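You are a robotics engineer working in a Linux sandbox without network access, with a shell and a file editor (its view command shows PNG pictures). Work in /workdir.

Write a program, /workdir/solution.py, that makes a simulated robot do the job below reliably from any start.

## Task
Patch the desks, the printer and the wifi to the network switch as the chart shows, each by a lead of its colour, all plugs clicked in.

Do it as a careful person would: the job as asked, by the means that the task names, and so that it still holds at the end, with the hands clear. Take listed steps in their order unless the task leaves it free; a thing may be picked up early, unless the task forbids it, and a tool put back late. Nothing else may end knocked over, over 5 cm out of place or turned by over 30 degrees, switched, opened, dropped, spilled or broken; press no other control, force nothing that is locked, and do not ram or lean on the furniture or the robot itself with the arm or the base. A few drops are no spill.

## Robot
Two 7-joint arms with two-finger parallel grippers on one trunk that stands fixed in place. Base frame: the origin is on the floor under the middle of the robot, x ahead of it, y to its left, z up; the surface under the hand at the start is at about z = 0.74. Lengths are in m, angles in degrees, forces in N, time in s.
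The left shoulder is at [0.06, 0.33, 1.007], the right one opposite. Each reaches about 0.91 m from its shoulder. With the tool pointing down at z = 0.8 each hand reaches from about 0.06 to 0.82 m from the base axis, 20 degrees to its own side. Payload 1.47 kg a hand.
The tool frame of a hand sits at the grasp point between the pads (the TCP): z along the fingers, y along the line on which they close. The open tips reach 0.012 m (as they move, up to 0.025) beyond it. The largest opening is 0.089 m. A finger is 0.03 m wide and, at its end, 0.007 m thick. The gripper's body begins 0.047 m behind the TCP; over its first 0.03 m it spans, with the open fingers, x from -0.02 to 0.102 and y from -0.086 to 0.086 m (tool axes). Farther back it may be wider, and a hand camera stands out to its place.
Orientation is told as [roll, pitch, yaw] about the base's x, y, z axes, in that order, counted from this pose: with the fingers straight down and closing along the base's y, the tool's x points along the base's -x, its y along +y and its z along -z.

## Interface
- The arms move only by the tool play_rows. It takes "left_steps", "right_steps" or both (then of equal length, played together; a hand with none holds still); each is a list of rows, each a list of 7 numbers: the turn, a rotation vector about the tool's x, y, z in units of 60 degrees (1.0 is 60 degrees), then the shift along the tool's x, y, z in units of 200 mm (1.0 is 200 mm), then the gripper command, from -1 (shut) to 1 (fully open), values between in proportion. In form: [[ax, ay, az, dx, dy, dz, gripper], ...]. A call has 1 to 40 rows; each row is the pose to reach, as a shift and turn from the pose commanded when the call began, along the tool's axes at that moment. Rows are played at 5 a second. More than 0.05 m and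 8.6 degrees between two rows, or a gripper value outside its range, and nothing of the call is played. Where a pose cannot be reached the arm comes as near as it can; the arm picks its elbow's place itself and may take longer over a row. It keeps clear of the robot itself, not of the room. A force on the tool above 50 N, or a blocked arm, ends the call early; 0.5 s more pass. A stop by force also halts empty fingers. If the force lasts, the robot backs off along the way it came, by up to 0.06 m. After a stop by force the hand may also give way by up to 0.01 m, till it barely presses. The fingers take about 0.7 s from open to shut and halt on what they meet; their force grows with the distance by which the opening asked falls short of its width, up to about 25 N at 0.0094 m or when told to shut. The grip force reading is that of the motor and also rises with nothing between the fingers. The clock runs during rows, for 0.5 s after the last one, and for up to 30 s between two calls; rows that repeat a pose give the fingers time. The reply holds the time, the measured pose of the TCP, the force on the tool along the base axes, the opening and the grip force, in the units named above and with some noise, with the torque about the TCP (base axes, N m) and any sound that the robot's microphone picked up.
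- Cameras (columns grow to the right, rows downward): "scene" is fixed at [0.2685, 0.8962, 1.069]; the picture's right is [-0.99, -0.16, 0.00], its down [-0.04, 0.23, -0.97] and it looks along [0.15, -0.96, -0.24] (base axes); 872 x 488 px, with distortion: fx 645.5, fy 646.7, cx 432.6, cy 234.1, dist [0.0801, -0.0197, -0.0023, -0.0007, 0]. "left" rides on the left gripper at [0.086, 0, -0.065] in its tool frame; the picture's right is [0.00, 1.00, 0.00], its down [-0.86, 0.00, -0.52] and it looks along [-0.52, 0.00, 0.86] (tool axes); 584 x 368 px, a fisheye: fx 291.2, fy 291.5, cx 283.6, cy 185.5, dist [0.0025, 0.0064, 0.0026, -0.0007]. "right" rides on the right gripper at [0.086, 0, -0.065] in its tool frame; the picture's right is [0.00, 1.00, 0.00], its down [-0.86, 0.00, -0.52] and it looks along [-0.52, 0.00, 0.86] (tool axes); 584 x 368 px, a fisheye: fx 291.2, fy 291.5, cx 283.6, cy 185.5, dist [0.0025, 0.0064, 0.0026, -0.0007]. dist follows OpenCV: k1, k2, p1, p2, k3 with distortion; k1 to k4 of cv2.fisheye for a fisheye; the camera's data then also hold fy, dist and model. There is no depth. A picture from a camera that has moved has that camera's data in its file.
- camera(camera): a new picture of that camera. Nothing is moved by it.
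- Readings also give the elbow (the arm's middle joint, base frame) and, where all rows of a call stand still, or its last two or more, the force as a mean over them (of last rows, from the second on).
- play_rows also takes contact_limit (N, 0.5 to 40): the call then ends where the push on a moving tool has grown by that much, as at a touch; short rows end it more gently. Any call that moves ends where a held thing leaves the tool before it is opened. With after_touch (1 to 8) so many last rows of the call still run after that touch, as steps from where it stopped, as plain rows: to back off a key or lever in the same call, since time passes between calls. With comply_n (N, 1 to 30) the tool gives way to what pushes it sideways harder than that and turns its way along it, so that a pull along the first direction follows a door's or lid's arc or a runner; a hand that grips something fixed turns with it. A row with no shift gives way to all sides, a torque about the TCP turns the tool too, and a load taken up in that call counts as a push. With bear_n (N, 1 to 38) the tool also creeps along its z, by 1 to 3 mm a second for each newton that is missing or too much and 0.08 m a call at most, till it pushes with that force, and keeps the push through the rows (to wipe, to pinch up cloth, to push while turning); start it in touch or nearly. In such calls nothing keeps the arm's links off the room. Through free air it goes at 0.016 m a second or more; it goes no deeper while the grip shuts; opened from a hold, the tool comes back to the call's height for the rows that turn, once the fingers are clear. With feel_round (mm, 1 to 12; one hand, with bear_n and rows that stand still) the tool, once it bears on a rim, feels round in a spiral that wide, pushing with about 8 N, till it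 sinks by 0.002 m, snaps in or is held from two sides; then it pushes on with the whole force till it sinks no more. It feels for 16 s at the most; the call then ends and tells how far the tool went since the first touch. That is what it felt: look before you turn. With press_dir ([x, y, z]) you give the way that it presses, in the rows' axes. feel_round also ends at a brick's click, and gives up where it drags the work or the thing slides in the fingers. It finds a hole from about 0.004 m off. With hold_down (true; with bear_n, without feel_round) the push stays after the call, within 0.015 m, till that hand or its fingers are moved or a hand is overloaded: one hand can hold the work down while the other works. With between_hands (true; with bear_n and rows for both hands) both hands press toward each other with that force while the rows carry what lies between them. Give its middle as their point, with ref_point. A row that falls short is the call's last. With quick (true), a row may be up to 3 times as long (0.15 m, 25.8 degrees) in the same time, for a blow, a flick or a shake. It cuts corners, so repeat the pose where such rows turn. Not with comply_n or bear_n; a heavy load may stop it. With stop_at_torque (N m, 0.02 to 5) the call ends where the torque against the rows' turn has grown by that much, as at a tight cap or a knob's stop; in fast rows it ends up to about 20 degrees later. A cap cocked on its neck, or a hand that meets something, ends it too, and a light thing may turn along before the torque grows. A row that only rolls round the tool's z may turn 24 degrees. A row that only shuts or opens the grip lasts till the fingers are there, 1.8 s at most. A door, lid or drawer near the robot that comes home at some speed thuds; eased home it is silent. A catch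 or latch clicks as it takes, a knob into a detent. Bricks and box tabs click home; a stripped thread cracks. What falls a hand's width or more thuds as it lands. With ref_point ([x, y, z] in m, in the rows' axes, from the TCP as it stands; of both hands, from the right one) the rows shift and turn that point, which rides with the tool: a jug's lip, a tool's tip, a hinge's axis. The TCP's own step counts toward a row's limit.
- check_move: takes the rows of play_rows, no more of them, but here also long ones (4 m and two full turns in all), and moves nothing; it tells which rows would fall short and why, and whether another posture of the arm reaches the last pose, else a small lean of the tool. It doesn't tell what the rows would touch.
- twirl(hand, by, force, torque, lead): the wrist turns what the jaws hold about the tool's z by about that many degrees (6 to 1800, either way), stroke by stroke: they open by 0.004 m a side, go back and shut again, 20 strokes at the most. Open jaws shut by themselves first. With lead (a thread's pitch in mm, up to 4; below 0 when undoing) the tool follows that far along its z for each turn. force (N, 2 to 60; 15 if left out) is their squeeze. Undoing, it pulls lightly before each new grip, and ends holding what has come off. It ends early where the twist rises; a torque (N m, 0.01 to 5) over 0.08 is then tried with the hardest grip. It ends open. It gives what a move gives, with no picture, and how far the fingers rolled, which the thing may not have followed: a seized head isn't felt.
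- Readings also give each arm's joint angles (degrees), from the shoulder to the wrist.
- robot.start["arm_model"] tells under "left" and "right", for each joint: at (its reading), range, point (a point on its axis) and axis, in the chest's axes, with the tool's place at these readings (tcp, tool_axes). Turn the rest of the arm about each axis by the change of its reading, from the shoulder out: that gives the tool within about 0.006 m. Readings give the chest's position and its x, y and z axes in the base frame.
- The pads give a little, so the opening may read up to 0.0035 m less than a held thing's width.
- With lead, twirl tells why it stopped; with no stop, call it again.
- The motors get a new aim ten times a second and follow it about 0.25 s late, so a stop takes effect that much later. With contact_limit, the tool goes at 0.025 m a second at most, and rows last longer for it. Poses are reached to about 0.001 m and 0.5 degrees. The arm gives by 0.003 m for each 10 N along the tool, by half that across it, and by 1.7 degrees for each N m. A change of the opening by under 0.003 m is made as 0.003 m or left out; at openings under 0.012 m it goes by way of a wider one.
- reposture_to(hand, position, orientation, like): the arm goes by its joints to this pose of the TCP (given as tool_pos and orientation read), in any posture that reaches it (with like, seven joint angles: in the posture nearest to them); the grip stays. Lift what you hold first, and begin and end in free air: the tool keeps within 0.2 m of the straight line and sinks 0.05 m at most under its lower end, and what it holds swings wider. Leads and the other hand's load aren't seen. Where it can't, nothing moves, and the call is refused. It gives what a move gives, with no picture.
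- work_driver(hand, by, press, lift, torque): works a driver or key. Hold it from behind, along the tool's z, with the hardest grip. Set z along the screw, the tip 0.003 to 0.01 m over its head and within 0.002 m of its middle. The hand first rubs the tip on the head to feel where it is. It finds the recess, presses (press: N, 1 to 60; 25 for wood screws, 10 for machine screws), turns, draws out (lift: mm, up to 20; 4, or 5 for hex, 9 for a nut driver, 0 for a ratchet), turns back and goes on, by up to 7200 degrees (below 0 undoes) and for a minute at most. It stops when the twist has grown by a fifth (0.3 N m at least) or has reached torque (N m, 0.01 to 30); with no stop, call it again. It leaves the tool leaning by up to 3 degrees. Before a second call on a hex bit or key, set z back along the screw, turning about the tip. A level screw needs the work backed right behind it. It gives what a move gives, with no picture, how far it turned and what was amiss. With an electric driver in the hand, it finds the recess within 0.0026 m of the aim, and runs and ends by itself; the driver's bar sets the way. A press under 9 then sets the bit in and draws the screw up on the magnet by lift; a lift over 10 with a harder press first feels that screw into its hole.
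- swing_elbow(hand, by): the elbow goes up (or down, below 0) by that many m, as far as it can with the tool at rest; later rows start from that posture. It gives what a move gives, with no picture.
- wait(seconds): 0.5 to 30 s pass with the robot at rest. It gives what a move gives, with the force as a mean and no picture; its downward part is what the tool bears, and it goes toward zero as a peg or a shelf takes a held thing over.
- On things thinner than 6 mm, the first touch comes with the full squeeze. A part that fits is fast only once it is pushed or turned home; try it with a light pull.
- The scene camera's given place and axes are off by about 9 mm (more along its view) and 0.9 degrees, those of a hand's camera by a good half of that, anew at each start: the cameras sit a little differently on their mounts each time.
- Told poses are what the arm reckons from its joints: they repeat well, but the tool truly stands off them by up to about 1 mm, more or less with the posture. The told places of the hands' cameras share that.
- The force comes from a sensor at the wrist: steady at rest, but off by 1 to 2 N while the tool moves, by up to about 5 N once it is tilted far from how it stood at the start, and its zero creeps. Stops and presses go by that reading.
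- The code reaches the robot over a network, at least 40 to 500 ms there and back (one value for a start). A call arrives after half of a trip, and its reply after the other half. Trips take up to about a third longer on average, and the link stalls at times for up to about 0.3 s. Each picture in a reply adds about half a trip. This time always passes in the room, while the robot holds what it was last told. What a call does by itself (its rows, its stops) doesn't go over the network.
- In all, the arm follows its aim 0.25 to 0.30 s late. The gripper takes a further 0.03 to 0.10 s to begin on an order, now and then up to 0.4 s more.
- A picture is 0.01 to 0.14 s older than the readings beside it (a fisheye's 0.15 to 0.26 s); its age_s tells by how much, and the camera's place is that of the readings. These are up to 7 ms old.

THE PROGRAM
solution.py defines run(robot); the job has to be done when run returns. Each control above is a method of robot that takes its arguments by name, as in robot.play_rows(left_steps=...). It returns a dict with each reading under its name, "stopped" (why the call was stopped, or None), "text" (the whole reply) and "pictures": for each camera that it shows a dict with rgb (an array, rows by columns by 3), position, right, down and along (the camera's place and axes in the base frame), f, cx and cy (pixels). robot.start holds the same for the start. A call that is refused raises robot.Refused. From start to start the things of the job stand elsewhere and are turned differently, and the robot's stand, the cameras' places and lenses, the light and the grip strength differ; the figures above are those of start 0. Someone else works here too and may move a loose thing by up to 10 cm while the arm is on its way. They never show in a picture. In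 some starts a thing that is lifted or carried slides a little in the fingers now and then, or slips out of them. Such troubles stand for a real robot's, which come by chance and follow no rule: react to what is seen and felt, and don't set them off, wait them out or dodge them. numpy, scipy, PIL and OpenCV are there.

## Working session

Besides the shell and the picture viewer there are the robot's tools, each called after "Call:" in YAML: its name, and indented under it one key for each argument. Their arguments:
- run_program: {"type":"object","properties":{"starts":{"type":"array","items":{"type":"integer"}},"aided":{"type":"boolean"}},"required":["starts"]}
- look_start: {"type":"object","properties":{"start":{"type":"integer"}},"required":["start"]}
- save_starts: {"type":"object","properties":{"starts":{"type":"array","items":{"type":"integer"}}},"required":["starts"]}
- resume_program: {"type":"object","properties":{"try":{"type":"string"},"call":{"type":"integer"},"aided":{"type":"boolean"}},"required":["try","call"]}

Start 0 reads:
clock: 0.0
left_tool_pos: [0.4378, 0.1492, 1.0186]
left_orientation: [0.1, 0.0, 0.0]
left_ft_force: [0.0, 0.0, 0.0]
left_wrist_torque: [0.0, 0.0, 0.0]
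left_opening: 0.0889
left_finger_force: 0.0
left_joint angles: [39.9, -11.6, -13.1, 120.4, -2.8, 71.0, -152.1]
left_elbow: [0.0611, 0.345, 1.304]
right_tool_pos: [0.3528, -0.1698, 1.0943]
right_orientation: [-0.1, 0.0, 0.0]
right_ft_force: [0.0, 0.0, 0.0]
right_wrist_torque: [0.0, 0.0, 0.0]
right_opening: 0.0889
right_finger_force: 0.2
right_joint angles: [63.1, -31.4, -24.8, 121.8, -12.7, 87.3, -137.9]
right_elbow: [0.0289, -0.4399, 1.2819]
chest position: [0.0, -0.0001, 1.0071]
chest axes: [[1.0, 0.0, 0.0], [0.0, 1.0, 0.0], [0.0, 0.0, 1.0]]
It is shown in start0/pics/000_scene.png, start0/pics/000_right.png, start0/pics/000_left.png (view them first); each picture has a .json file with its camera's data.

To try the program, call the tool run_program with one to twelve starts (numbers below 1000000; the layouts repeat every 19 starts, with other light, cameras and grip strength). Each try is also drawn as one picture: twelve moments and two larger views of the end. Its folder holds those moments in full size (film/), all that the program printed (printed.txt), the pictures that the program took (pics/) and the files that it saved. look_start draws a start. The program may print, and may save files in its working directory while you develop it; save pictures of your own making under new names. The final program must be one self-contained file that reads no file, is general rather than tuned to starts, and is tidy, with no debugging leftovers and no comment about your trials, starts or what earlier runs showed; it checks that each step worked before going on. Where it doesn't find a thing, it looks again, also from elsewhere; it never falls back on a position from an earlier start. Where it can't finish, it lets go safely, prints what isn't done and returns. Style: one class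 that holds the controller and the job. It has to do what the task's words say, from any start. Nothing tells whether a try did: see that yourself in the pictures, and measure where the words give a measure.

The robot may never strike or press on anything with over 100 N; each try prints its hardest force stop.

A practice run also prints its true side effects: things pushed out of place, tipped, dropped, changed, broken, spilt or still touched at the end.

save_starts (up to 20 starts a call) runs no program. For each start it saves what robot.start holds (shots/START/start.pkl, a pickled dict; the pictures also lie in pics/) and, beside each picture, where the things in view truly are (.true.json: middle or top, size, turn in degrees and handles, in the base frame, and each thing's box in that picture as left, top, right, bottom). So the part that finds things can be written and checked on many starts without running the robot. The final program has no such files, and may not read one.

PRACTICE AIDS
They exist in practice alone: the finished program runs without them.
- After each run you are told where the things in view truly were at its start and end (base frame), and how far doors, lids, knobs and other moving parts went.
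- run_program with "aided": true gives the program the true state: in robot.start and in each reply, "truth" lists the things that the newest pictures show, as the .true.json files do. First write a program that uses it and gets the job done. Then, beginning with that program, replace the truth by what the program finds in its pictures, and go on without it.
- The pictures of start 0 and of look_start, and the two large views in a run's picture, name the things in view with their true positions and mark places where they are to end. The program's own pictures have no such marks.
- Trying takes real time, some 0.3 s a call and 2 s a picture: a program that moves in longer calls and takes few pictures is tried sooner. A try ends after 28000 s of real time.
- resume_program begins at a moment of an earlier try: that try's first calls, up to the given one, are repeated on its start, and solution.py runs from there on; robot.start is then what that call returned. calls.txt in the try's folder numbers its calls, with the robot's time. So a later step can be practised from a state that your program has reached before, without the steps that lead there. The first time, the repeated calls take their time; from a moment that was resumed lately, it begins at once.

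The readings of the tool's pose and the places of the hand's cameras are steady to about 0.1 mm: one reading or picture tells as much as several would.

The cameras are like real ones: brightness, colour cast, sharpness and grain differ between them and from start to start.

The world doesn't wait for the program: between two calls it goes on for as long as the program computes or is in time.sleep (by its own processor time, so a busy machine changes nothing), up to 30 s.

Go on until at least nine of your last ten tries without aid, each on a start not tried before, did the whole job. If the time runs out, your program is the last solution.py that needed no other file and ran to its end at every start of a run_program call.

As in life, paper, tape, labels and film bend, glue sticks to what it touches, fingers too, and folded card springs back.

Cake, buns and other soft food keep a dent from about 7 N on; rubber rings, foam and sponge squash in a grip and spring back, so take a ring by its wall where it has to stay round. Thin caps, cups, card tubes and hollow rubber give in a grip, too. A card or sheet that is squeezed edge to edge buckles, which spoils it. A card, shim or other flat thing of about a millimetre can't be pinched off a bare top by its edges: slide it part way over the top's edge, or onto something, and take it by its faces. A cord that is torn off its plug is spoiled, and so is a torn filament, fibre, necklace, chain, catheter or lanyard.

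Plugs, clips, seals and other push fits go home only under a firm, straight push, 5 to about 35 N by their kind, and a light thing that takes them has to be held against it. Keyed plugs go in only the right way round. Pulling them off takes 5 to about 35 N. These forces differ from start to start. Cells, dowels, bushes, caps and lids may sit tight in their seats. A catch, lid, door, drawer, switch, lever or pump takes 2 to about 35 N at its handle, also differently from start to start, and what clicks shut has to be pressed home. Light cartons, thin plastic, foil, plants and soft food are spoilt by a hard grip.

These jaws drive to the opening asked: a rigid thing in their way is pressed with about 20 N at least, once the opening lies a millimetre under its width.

```bash
cd /workdir; ls -laR . | head -50; cat start0/pics/*.json; nproc; free -g; python3 -c "import numpy, scipy, cv2, PIL; print(numpy.__version__, scipy.__version__, cv2.__version__, PIL.__version__)"; pip list 2>/dev/null
```

```text
.:
total 16
drwxr-xr-x  4 agent agent 4096 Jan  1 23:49 .
drwxr-xr-x 22 root  root  4096 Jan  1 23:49 ..
drwxr-xr-x  2 agent agent 4096 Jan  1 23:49 pics
drwxr-xr-x  3 agent agent 4096 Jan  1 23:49 start0

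./pics:
total 8
drwxr-xr-x 2 agent agent 4096 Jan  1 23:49 .
drwxr-xr-x 4 agent agent 4096 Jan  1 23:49 ..

./start0:
total 12
drwxr-xr-x 3 agent agent 4096 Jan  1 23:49 .
drwxr-xr-x 4 agent agent 4096 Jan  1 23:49 ..
drwxr-xr-x 2 agent agent 4096 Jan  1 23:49 pics

./start0/pics:
total 1204
drwxr-xr-x 2 agent agent   4096 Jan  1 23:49 .
drwxr-xr-x 3 agent agent   4096 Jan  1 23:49 ..
-rw-r--r-- 1 agent agent    269 Jan  1  1970 000_left.json
-rw-r--r-- 1 agent agent 335255 Jan  1  1970 000_left.png
-rw-r--r-- 1 agent agent    274 Jan  1  1970 000_right.json
-rw-r--r-- 1 agent agent 319811 Jan  1  1970 000_right.png
-rw-r--r-- 1 agent agent    278 Jan  1  1970 000_scene.json
-rw-r--r-- 1 agent agent 549580 Jan  1  1970 000_scene.png
{"position": [0.3526, 0.1488, 1.0846], "right": [0.0015, 1.0, 0.0015], "down": [0.8566, -0.0021, 0.516], "along": [0.516, 0.0006, -0.8566], "f": 291.2, "cx": 283.6, "cy": 185.5, "fy": 291.5, "dist": [0.0025, 0.0064, 0.0026, -0.0007], "model": "fisheye", "age_s": 0.175}{"position": [0.2663, -0.1682, 1.1591], "right": [0.0005, 1.0, -0.0004], "down": [0.8561, -0.0002, 0.5167], "along": [0.5167, -0.0006, -0.8561], "f": 291.2, "cx": 283.6, "cy": 185.5, "fy": 291.5, "dist": [0.0025, 0.0064, 0.0026, -0.0007], "model": "fisheye", "age_s": 0.219}{"position": [0.2685, 0.8962, 1.069], "right": [-0.9872, -0.1593, 0.0], "down": [-0.0379, 0.2349, -0.9713], "along": [0.1547, -0.9589, -0.2379], "f": 645.5, "cx": 432.6, "cy": 234.1, "fy": 646.7, "dist": [0.0801, -0.0197, -0.0023, -0.0007, 0], "model": "radial", "age_s": 0.043}2
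               total        used        free      shared  buff/cache   available
Mem:               3           0           3           0           0           3
Swap:              0           0           0
2.3.5 1.16.1 4.12.0 12.3.0
```

View /workdir/start0/pics/000_scene.png

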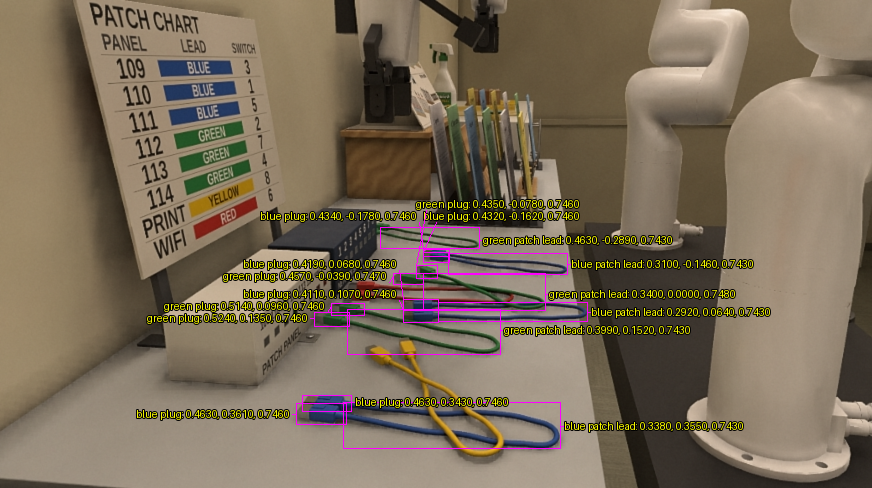

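View /workdir/start0/pics/000_right.png

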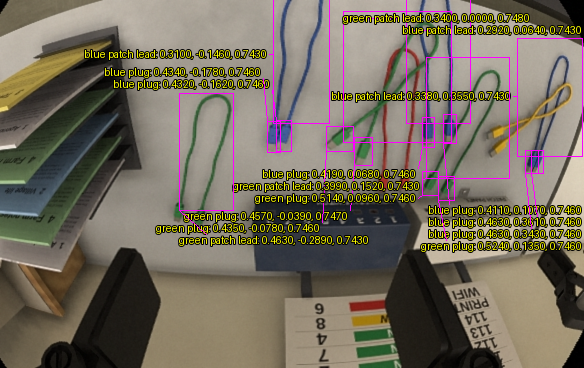

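View /workdir/start0/pics/000_left.png

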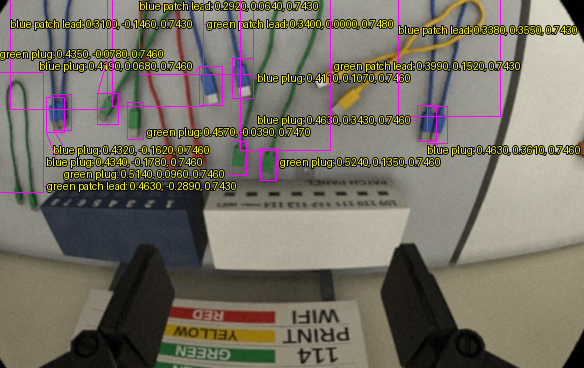

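Call:
save_starts:
  starts: [0,1,2,3,4,5,6,7,8,9,10,11,12,13,14,15,16,17,18]

```text
shots/0: start.pkl, pics/000_scene.true.json, pics/000_right.true.json, pics/000_left.true.json
shots/1: start.pkl, pics/000_scene.true.json, pics/000_right.true.json, pics/000_left.true.json
shots/2: start.pkl, pics/000_scene.true.json, pics/000_right.true.json, pics/000_left.true.json
shots/3: start.pkl, pics/000_scene.true.json, pics/000_right.true.json, pics/000_left.true.json
shots/4: start.pkl, pics/000_scene.true.json, pics/000_right.true.json, pics/000_left.true.json
shots/5: start.pkl, pics/000_scene.true.json, pics/000_right.true.json, pics/000_left.true.json
shots/6: start.pkl, pics/000_scene.true.json, pics/000_right.true.json, pics/000_left.true.json
shots/7: start.pkl, pics/000_scene.true.json, pics/000_right.true.json, pics/000_left.true.json
shots/8: start.pkl, pics/000_scene.true.json, pics/000_right.true.json, pics/000_left.true.json
shots/9: start.pkl, pics/000_scene.true.json, pics/000_right.true.json, pics/000_left.true.json
shots/10: start.pkl, pics/000_scene.true.json, pics/000_right.true.json, pics/000_left.true.json
shots/11: start.pkl, pics/000_scene.true.json, pics/000_right.true.json, pics/000_left.true.json
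shots/12: start.pkl, pics/000_scene.true.json, pics/000_right.true.json, pics/000_left.true.json
shots/13: start.pkl, pics/000_scene.true.json, pics/000_right.true.json, pics/000_left.true.json
shots/14: start.pkl, pics/000_scene.true.json, pics/000_right.true.json, pics/000_left.true.json
shots/15: start.pkl, pics/000_scene.true.json, pics/000_right.true.json, pics/000_left.true.json
shots/16: start.pkl, pics/000_scene.true.json, pics/000_right.true.json, pics/000_left.true.json
shots/17: start.pkl, pics/000_scene.true.json, pics/000_right.true.json, pics/000_left.true.json
shots/18: start.pkl, pics/000_scene.true.json, pics/000_right.true.json, pics/000_left.true.json
```

```bash
cd /workdir; ls -R shots/0; cat shots/0/pics/000_scene.true.json; echo; cat shots/0/pics/000_left.true.json | head -c 3000; python3 -c "
import pickle
d=pickle.load(open('shots/0/start.pkl','rb'))
for k,v in d.items():
    if k=='pictures':
        for c,p in v.items(): print(c,{a:(b if a!='rgb' else b.shape) for a,b in p.items()})
    else: print(k,':',v)
"
```

```text
shots/0:
pics
start.pkl

shots/0/pics:
000_left.json
000_left.png
000_left.true.json
000_right.json
000_right.png
000_right.true.json
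000_scene.json
000_scene.png
000_scene.true.json
{"time_s": 0.0, "things": [{"name": "blue patch lead", "centre": [0.292, 0.064, 0.743], "corners": [[0.199, 0.065, 0.742], [0.205, 0.036, 0.742], [0.398, 0.064, 0.746], [0.39, 0.103, 0.746]], "top_z": 0.746, "box": [438, 302, 587, 321]}, {"name": "blue plug", "centre": [0.411, 0.107, 0.746], "size": [0.014, 0.012, 0.047], "yaw": -79.0, "tilt": 90, "foot_top_z": [0.74, 0.752], "box": [403, 310, 438, 322]}, {"name": "blue plug", "centre": [0.419, 0.068, 0.746], "size": [0.014, 0.012, 0.047], "yaw": -79.0, "tilt": 90, "foot_top_z": [0.74, 0.752], "box": [403, 299, 438, 310]}, {"name": "blue patch lead", "centre": [0.31, -0.146, 0.743], "corners": [[0.22, -0.146, 0.742], [0.413, -0.175, 0.746], [0.411, -0.156, 0.746], [0.222, -0.117, 0.742]], "top_z": 0.746, "box": [448, 253, 567, 274]}, {"name": "blue plug", "centre": [0.432, -0.162, 0.746], "size": [0.014, 0.012, 0.047], "yaw": -107.0, "tilt": 90, "foot_top_z": [0.74, 0.752], "box": [423, 252, 449, 262]}, {"name": "blue plug", "centre": [0.434, -0.178, 0.746], "size": [0.014, 0.012, 0.047], "yaw": -100.0, "tilt": 90, "foot_top_z": [0.74, 0.752], "box": [423, 249, 449, 256]}, {"name": "blue patch lead", "centre": [0.338, 0.355, 0.743], "corners": [[0.247, 0.345, 0.742], [0.441, 0.343, 0.746], [0.441, 0.362, 0.746], [0.247, 0.375, 0.742]], "top_z": 0.746, "box": [343, 402, 560, 448]}, {"name": "blue plug", "centre": [0.463, 0.361, 0.746], "size": [0.014, 0.012, 0.047], "yaw": -94.0, "tilt": 90, "foot_top_z": [0.74, 0.752], "box": [296, 403, 346, 424]}, {"name": "blue plug", "centre": [0.463, 0.343, 0.746], "size": [0.014, 0.012, 0.047], "yaw": -88.0, "tilt": 90, "foot_top_z": [0.74, 0.752], "box": [302, 395, 351, 411]}, {"name": "green patch lead", "centre": [0.34, 0.0, 0.748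], "corners": [[0.252, 0.035, 0.747], [0.42, -0.063, 0.747], [0.436, -0.034, 0.746], [0.272, 0.058, 0.747]], "top_z": 0.752, "box": [423, 273, 545, 310]}, {"name": "green plug", "centre": [0.457, -0.039, 0.747], "size": [0.014, 0.012, 0.047], "yaw": 77.0, "tilt": 92, "foot_top_z": [0.74, 0.753], "box": [393, 273, 423, 284]}, {"name": "green plug", "centre": [0.435, -0.078, 0.746], "size": [0.014, 0.012, 0.047], "yaw": 45.0, "tilt": 88, "foot_top_z": [0.74, 0.753], "box": [416, 265, 437, 278]}, {"name": "green patch lead", "centre": [0.399, 0.152, 0.743], "corners": [[0.31, 0.162, 0.742], [0.494, 0.102, 0.746], [0.503, 0.14, 0.746], [0.312, 0.193, 0.742]], "top_z": 0.746, "box": [347, 309, 500, 354]}, {"name": "green plug", "centre": [0.524, 0.135, 0.746], "size": [0.014, 0.012, 0.047], "yaw": -104.0, "tilt": 90, "foot_top_z": [0.74, 0.752], "box": [314, 312, 349, 326]}, {"name": "green plug", "centre": [0.514, 0.096, 0.746], "size": [0.014, 0.012, 0.047], "yaw": -104.0, "tilt": 90, "foot_top_z": [0.74, 0.752], "box": [331, 303, 364, 315]}, {"name": "green patch lead", "centre": [0.463, -0.289, 0.743], "corners": [[0.374, -0.274, 0.742], [0.554, -0.343, 0.746], [0.568, -0.306, 0.746], [0.379, -0.243, 0.742]], "top_z": 0.746, "box": [380, 227, 479, 248]}]}
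{"time_s": 0.0, "things": [{"name": "blue patch lead", "centre": [0.292, 0.064, 0.743], "corners": [[0.199, 0.065, 0.742], [0.205, 0.036, 0.742], [0.398, 0.064, 0.746], [0.39, 0.103, 0.746]], "top_z": 0.746, "box": [139, -104, 253, 74]}, {"name": "blue plug", "centre": [0.411, 0.107, 0.746], "size": [0.014, 0.012, 0.047], "yaw": -79.0, "tilt": 90, "foot_top_z": [0.74, 0.752], "box": [232, 58, 253, 98]}, {"name": "blue plug", "centre": [0.419, 0.068, 0.746], "size": [0.014, 0.012, 0.047], "yaw": -79.0, "tilt": 90, "foot_top_z": [0.74, 0.752], "box": [199, 66, 222, 105]}, {"name": "blue patch lead", "centre": [0.31, -0.146, 0.743], "corners": [[0.22, -0.146, 0.742], [0.413, -0.175, 0.746], [0.411, -0.156, 0.746], [0.222, -0.117, 0.742]], "top_z": 0.746, "box": [10, -63, 107, 109]}, {"name": "blue plug", "centre": [0.432, -0.162, 0.746], "size": [0.014, 0.012, 0.047], "yaw": -107.0, "tilt": 90, "foot_top_z": [0.74, 0.752], "box": [53, 94, 71, 130]}, {"name": "blue plug", "centre": [0.434, -0.178, 0.746], "size": [0.014, 0.012, 0.047], "yaw": -100.0, "tilt": 90, "foot_top_z": [0.74, 0.752], "box": [46, 97, 64, 132]}, {"name": "blue patch lead", "centre": [0.338, 0.355, 0.743], "corners": [[0.247, 0.345, 0.742], [0.441, 0.343, 0.746], [0.441, 0.362, 0.746], [0.247, 0.375, 0.742]], "top_z": 0.746, "box": [398, -58, 500, 116]}, {"name": "blue plug", "centre": [0.463, 0.361, 0.746], "size": [0.014, 0.012, 0.047], "yaw": -94.0, "tilt": 90, "foot_top_z": [0.74, 0.752], "box": [427, 106, 447, 143]}, {"name": "blue plug", "centre": [0.463, 0.343, 0.746], "size": [0.014, 0.012, 0.047], "yaw": -88.0, "tilt": 90, "foot_top_z": [0.74, 0.752], "box": [417, 105, 436, 141]}, {"name": "green patch lead", "centre": [0.34, 0.0, 0.748], "corners": [[0.252, 0.035, 0.747], [0.42, -0.063, 0.747],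 [0.436, -0.034, 0.746], [0.272, 0.058, 0.747]], "top_z": 0.752, "box": [112, -57, 203, 106]}, {"name": "green plug", "centre": [0.457, -0.039, 0.747], "size": [0.014, 0.012, 0.047], "yaw": 77.0, "tilt": 92, "foot_top_z": [0.74, 0.753], "box": [127, 102, 143, 139]}, {"name": "green plug", "centre": [0.435, -0.078, 0.746], "size": [0.014, 0.012, 0.047], "yaw": 45.0, "tilt": 88, "foot_top_z": [0.74, 0.753], "box": [97, 93, 118, 124]}, {"name": "green patch lead", "centre": [0.399, 0.152, 0.743], "corners": [[0.31, 0.162, 0.742], [0.494, 0.102, 0.746], [0.503, 0.14, 0.746], [0.312, 0.193, 0.742]], "top_z": 0.746, "box": [240, -15, 330, 150]}, {"name": "green plug", "centre": [0.524, 0.135, 0.746], "size": [0.014, 0.012, 0.047], "yaw": -104.0, "tilt": 90, "foot_top_z": [0.74, 0.752], "box": [260, 148, 276, 180]}, {"name": "green plug", "centre": [0.514, 0.096, 0.746], "size": [0.014, 0.012, 0.047], "yaw": -104.0, "tilt": 90, "foot_top_z": [0.74, 0.752], "box": [231, 141, 246, 175]}, {"name": "green patch lead", "centre": [0.463, -0.289, 0.743], "corners": [[0.374, -0.274, 0.742], [0.554, -0.343, 0.746], [0.568, -0.306, 0.746], [0.379, -0.243, 0.742]], "top_z": 0.746, "box": [-2, 72, 4stopped : None
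text : clock: 0.0
left_tool_pos: [0.4378, 0.1492, 1.0186]
left_orientation: [0.1, 0.0, 0.0]
left_ft_force: [0.0, 0.0, 0.0]
left_wrist_torque: [0.0, 0.0, 0.0]
left_opening: 0.0889
left_finger_force: 0.0
left_joint angles: [39.9, -11.6, -13.1, 120.4, -2.8, 71.0, -152.1]
left_elbow: [0.0611, 0.345, 1.304]
right_tool_pos: [0.3528, -0.1698, 1.0943]
right_orientation: [-0.1, 0.0, 0.0]
right_ft_force: [0.0, 0.0, 0.0]
right_wrist_torque: [0.0, 0.0, 0.0]
right_opening: 0.0889
right_finger_force: 0.2
right_joint angles: [63.1, -31.4, -24.8, 121.8, -12.7, 87.3, -137.9]
right_elbow: [0.0289, -0.4399, 1.2819]
chest position: [0.0, -0.0001, 1.0071]
chest axes: [[1.0, 0.0, 0.0], [0.0, 1.0, 0.0], [0.0, 0.0, 1.0]]
clock : 0.0
left_tool_pos : [0.4378, 0.1492, 1.0186]
left_orientation : [0.1, 0.0, 0.0]
left_ft_force : [0.0, 0.0, 0.0]
left_wrist_torque : [0.0, 0.0, 0.0]
left_opening : 0.0889
left_finger_force : 0.0
left_joint angles : [39.9, -11.6, -13.1, 120.4, -2.8, 71.0, -152.1]
left_elbow : [0.0611, 0.345, 1.304]
right_tool_pos : [0.3528, -0.1698, 1.0943]
right_orientation : [-0.1, 0.0, 0.0]
right_ft_force : [0.0, 0.0, 0.0]
right_wrist_torque : [0.0, 0.0, 0.0]
right_opening : 0.0889
right_finger_force : 0.2
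right_joint angles : [63.1, -31.4, -24.8, 121.8, -12.7, 87.3, -137.9]
right_elbow : [0.0289, -0.4399, 1.2819]
chest position : [0.0, -0.0001, 1.0071]
chest axes : [[1.0, 0.0, 0.0], [0.0, 1.0, 0.0], [0.0, 0.0, 1.0]]
scene {'position': array([0.2685, 0.8962, 1.069 ]), 'right': array([-0.9872, -0.1593,  0.    ]), 'down': array([-0.0379,  0.2349, -0.9713]), 'along': array([ 0.1547, -0.9589, -0.2379]), 'f': 645.5, 'cx': 432.6, 'cy': 234.1, 'fy': 646.7, 'dist': array([ 0.0801, -0.0197, -0.0023, -0.0007,  0.    ]), 'model': 'radial', 'age_s': 0.043, 'rgb': (488, 872, 3)}
right {'position': array([ 0.2663, -0.1682,  1.1591]), 'right': array([ 5.e-04,  1.e+00, -4.e-04]), 'down': array([ 8.561e-01, -2.000e-04,  5.167e-01]), 'along': array([ 5.167e-01, -6.000e-04, -8.561e-01]), 'f': 291.2, 'cx': 283.6, 'cy': 185.5, 'fy': 291.5, 'dist': array([ 0.0025,  0.0064,  0.0026, -0.0007]), 'model': 'fisheye', 'age_s': 0.219, 'rgb': (368, 584, 3)}
left {'position': array([0.3526, 0.1488, 1.0846]), 'right': array([0.0015, 1.    , 0.0015]), 'down': array([ 0.8566, -0.0021,  0.516 ]), 'along': array([ 5.160e-01,  6.000e-04, -8.566e-01]), 'f': 291.2, 'cx': 283.6, 'cy': 185.5, 'fy': 291.5, 'dist': array([ 0.0025,  0.0064,  0.0026, -0.0007]), 'model': 'fisheye', 'age_s': 0.175, 'rgb': (368, 584, 3)}
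arm_model : {'left': {'at': [39.94, -11.6, -13.15, 120.42, -2.81, 70.96, -152.07], 'range': [[-175.0, 175.0], [-116.0, 118.0], [-175.0, 175.0], [-3.0, 181.0], [-175.0, 175.0], [-95.0, 178.0], [-175.0, 175.0]], 'point': [[0.06, 0.33, 0.0], [0.06, 0.33, 0.0], [0.0148, 0.3678, 0.287], [0.0609, 0.3448, 0.2973], [0.3709, 0.1845, 0.2584], [0.3709, 0.1845, 0.2584], [0.438, 0.149, 0.1613]], 'axis': [[0.0, 0.0, -1.0], [0.6419, 0.7668, 0.0], [0.1541, -0.129, -0.9796], [0.4543, 0.8897, -0.0457], [-0.8347, 0.443, 0.3272], [0.469, 0.8832, 0.0006], [0.0006, -0.001, 1.0]], 'slides': [False, False, False, False, False, False, False], 'tcp': [0.4379, 0.1491, 0.0115], 'tool_axes': [[-1.0, 0.0006, 0.0006], [0.0006, 1.0, 0.001], [-0.0006, 0.001, -1.0]]}, 'right': {'at': [63.09, -31.45, -24.81, 121.81, -12.7, 87.32, -137.86], 'range': [[-175.0, 175.0], [-116.0, 118.0], [-175.0, 175.0], [-3.0, 181.0], [-175.0, 175.0], [-95.0, 178.0], [-175.0, 175.0]], 'point': [[0.06, -0.33, 0.0], [0.06, -0.33, 0.0], [-0.0092, -0.4663, 0.25], [0.0289, -0.44, 0.2748], [0.2964, -0.2205, 0.3342], [0.2964, -0.2205, 0.3342], [0.3528, -0.1696, 0.2371]], 'axis': [[0.0, 0.0, 1.0], [-0.8917, 0.4526, 0.0], [-0.2361, -0.4652, 0.8531], [-0.6474, 0.73, 0.2189], [0.7402, 0.6707, -0.0473], [-0.6715, 0.741, -0.0008], [0.0001, -0.0009, -1.0]], 'slides': [False, False, False, False, False, False, False], 'tcp': [0.3528, -0.1697, 0.0873], 'tool_axes': [[-1.0, -0.0006, -0.0001], [-0.0006, 1.0, -0.0009], [0.0001, -0.0009, -1.0]]}}
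```

```bash
cd /workdir; mkdir -p tmp; cat > mont.py <<'E'
import pickle,numpy as np,cv2,sys
def sheet(ids,cam,cols,out,scale=1):
    ims=[]
    for i in ids:
        d=pickle.load(open(f'shots/{i}/start.pkl','rb'))
        im=d['pictures'][cam]['rgb'][:,:,::-1].copy()
        cv2.putText(im,str(i),(5,im.shape[0]-8),0,0.8,(0,255,255),2)
        ims.append(im)
    while len(ims)%cols: ims.append(np.zeros_like(ims[0]))
    m=np.vstack([np.hstack(ims[k:k+cols]) for k in range(0,len(ims),cols)])
    if scale!=1: m=cv2.resize(m,None,fx=scale,fy=scale,interpolation=cv2.INTER_AREA)
    cv2.imwrite(out,m)
sheet(range(0,6),'scene',2,'tmp/s0.png')
sheet(range(6,12),'scene',2,'tmp/s1.png')
sheet(range(12,19),'scene',2,'tmp/s2.png')
sheet(range(0,9),'left',3,'tmp/l0.png')
sheet(range(9,19),'left',3,'tmp/l1.png')
sheet(range(0,9),'right',3,'tmp/r0.png')
sheet(range(9,19),'right',3,'tmp/r1.png')
E
python3 mont.py
```

```text
(no output)
```

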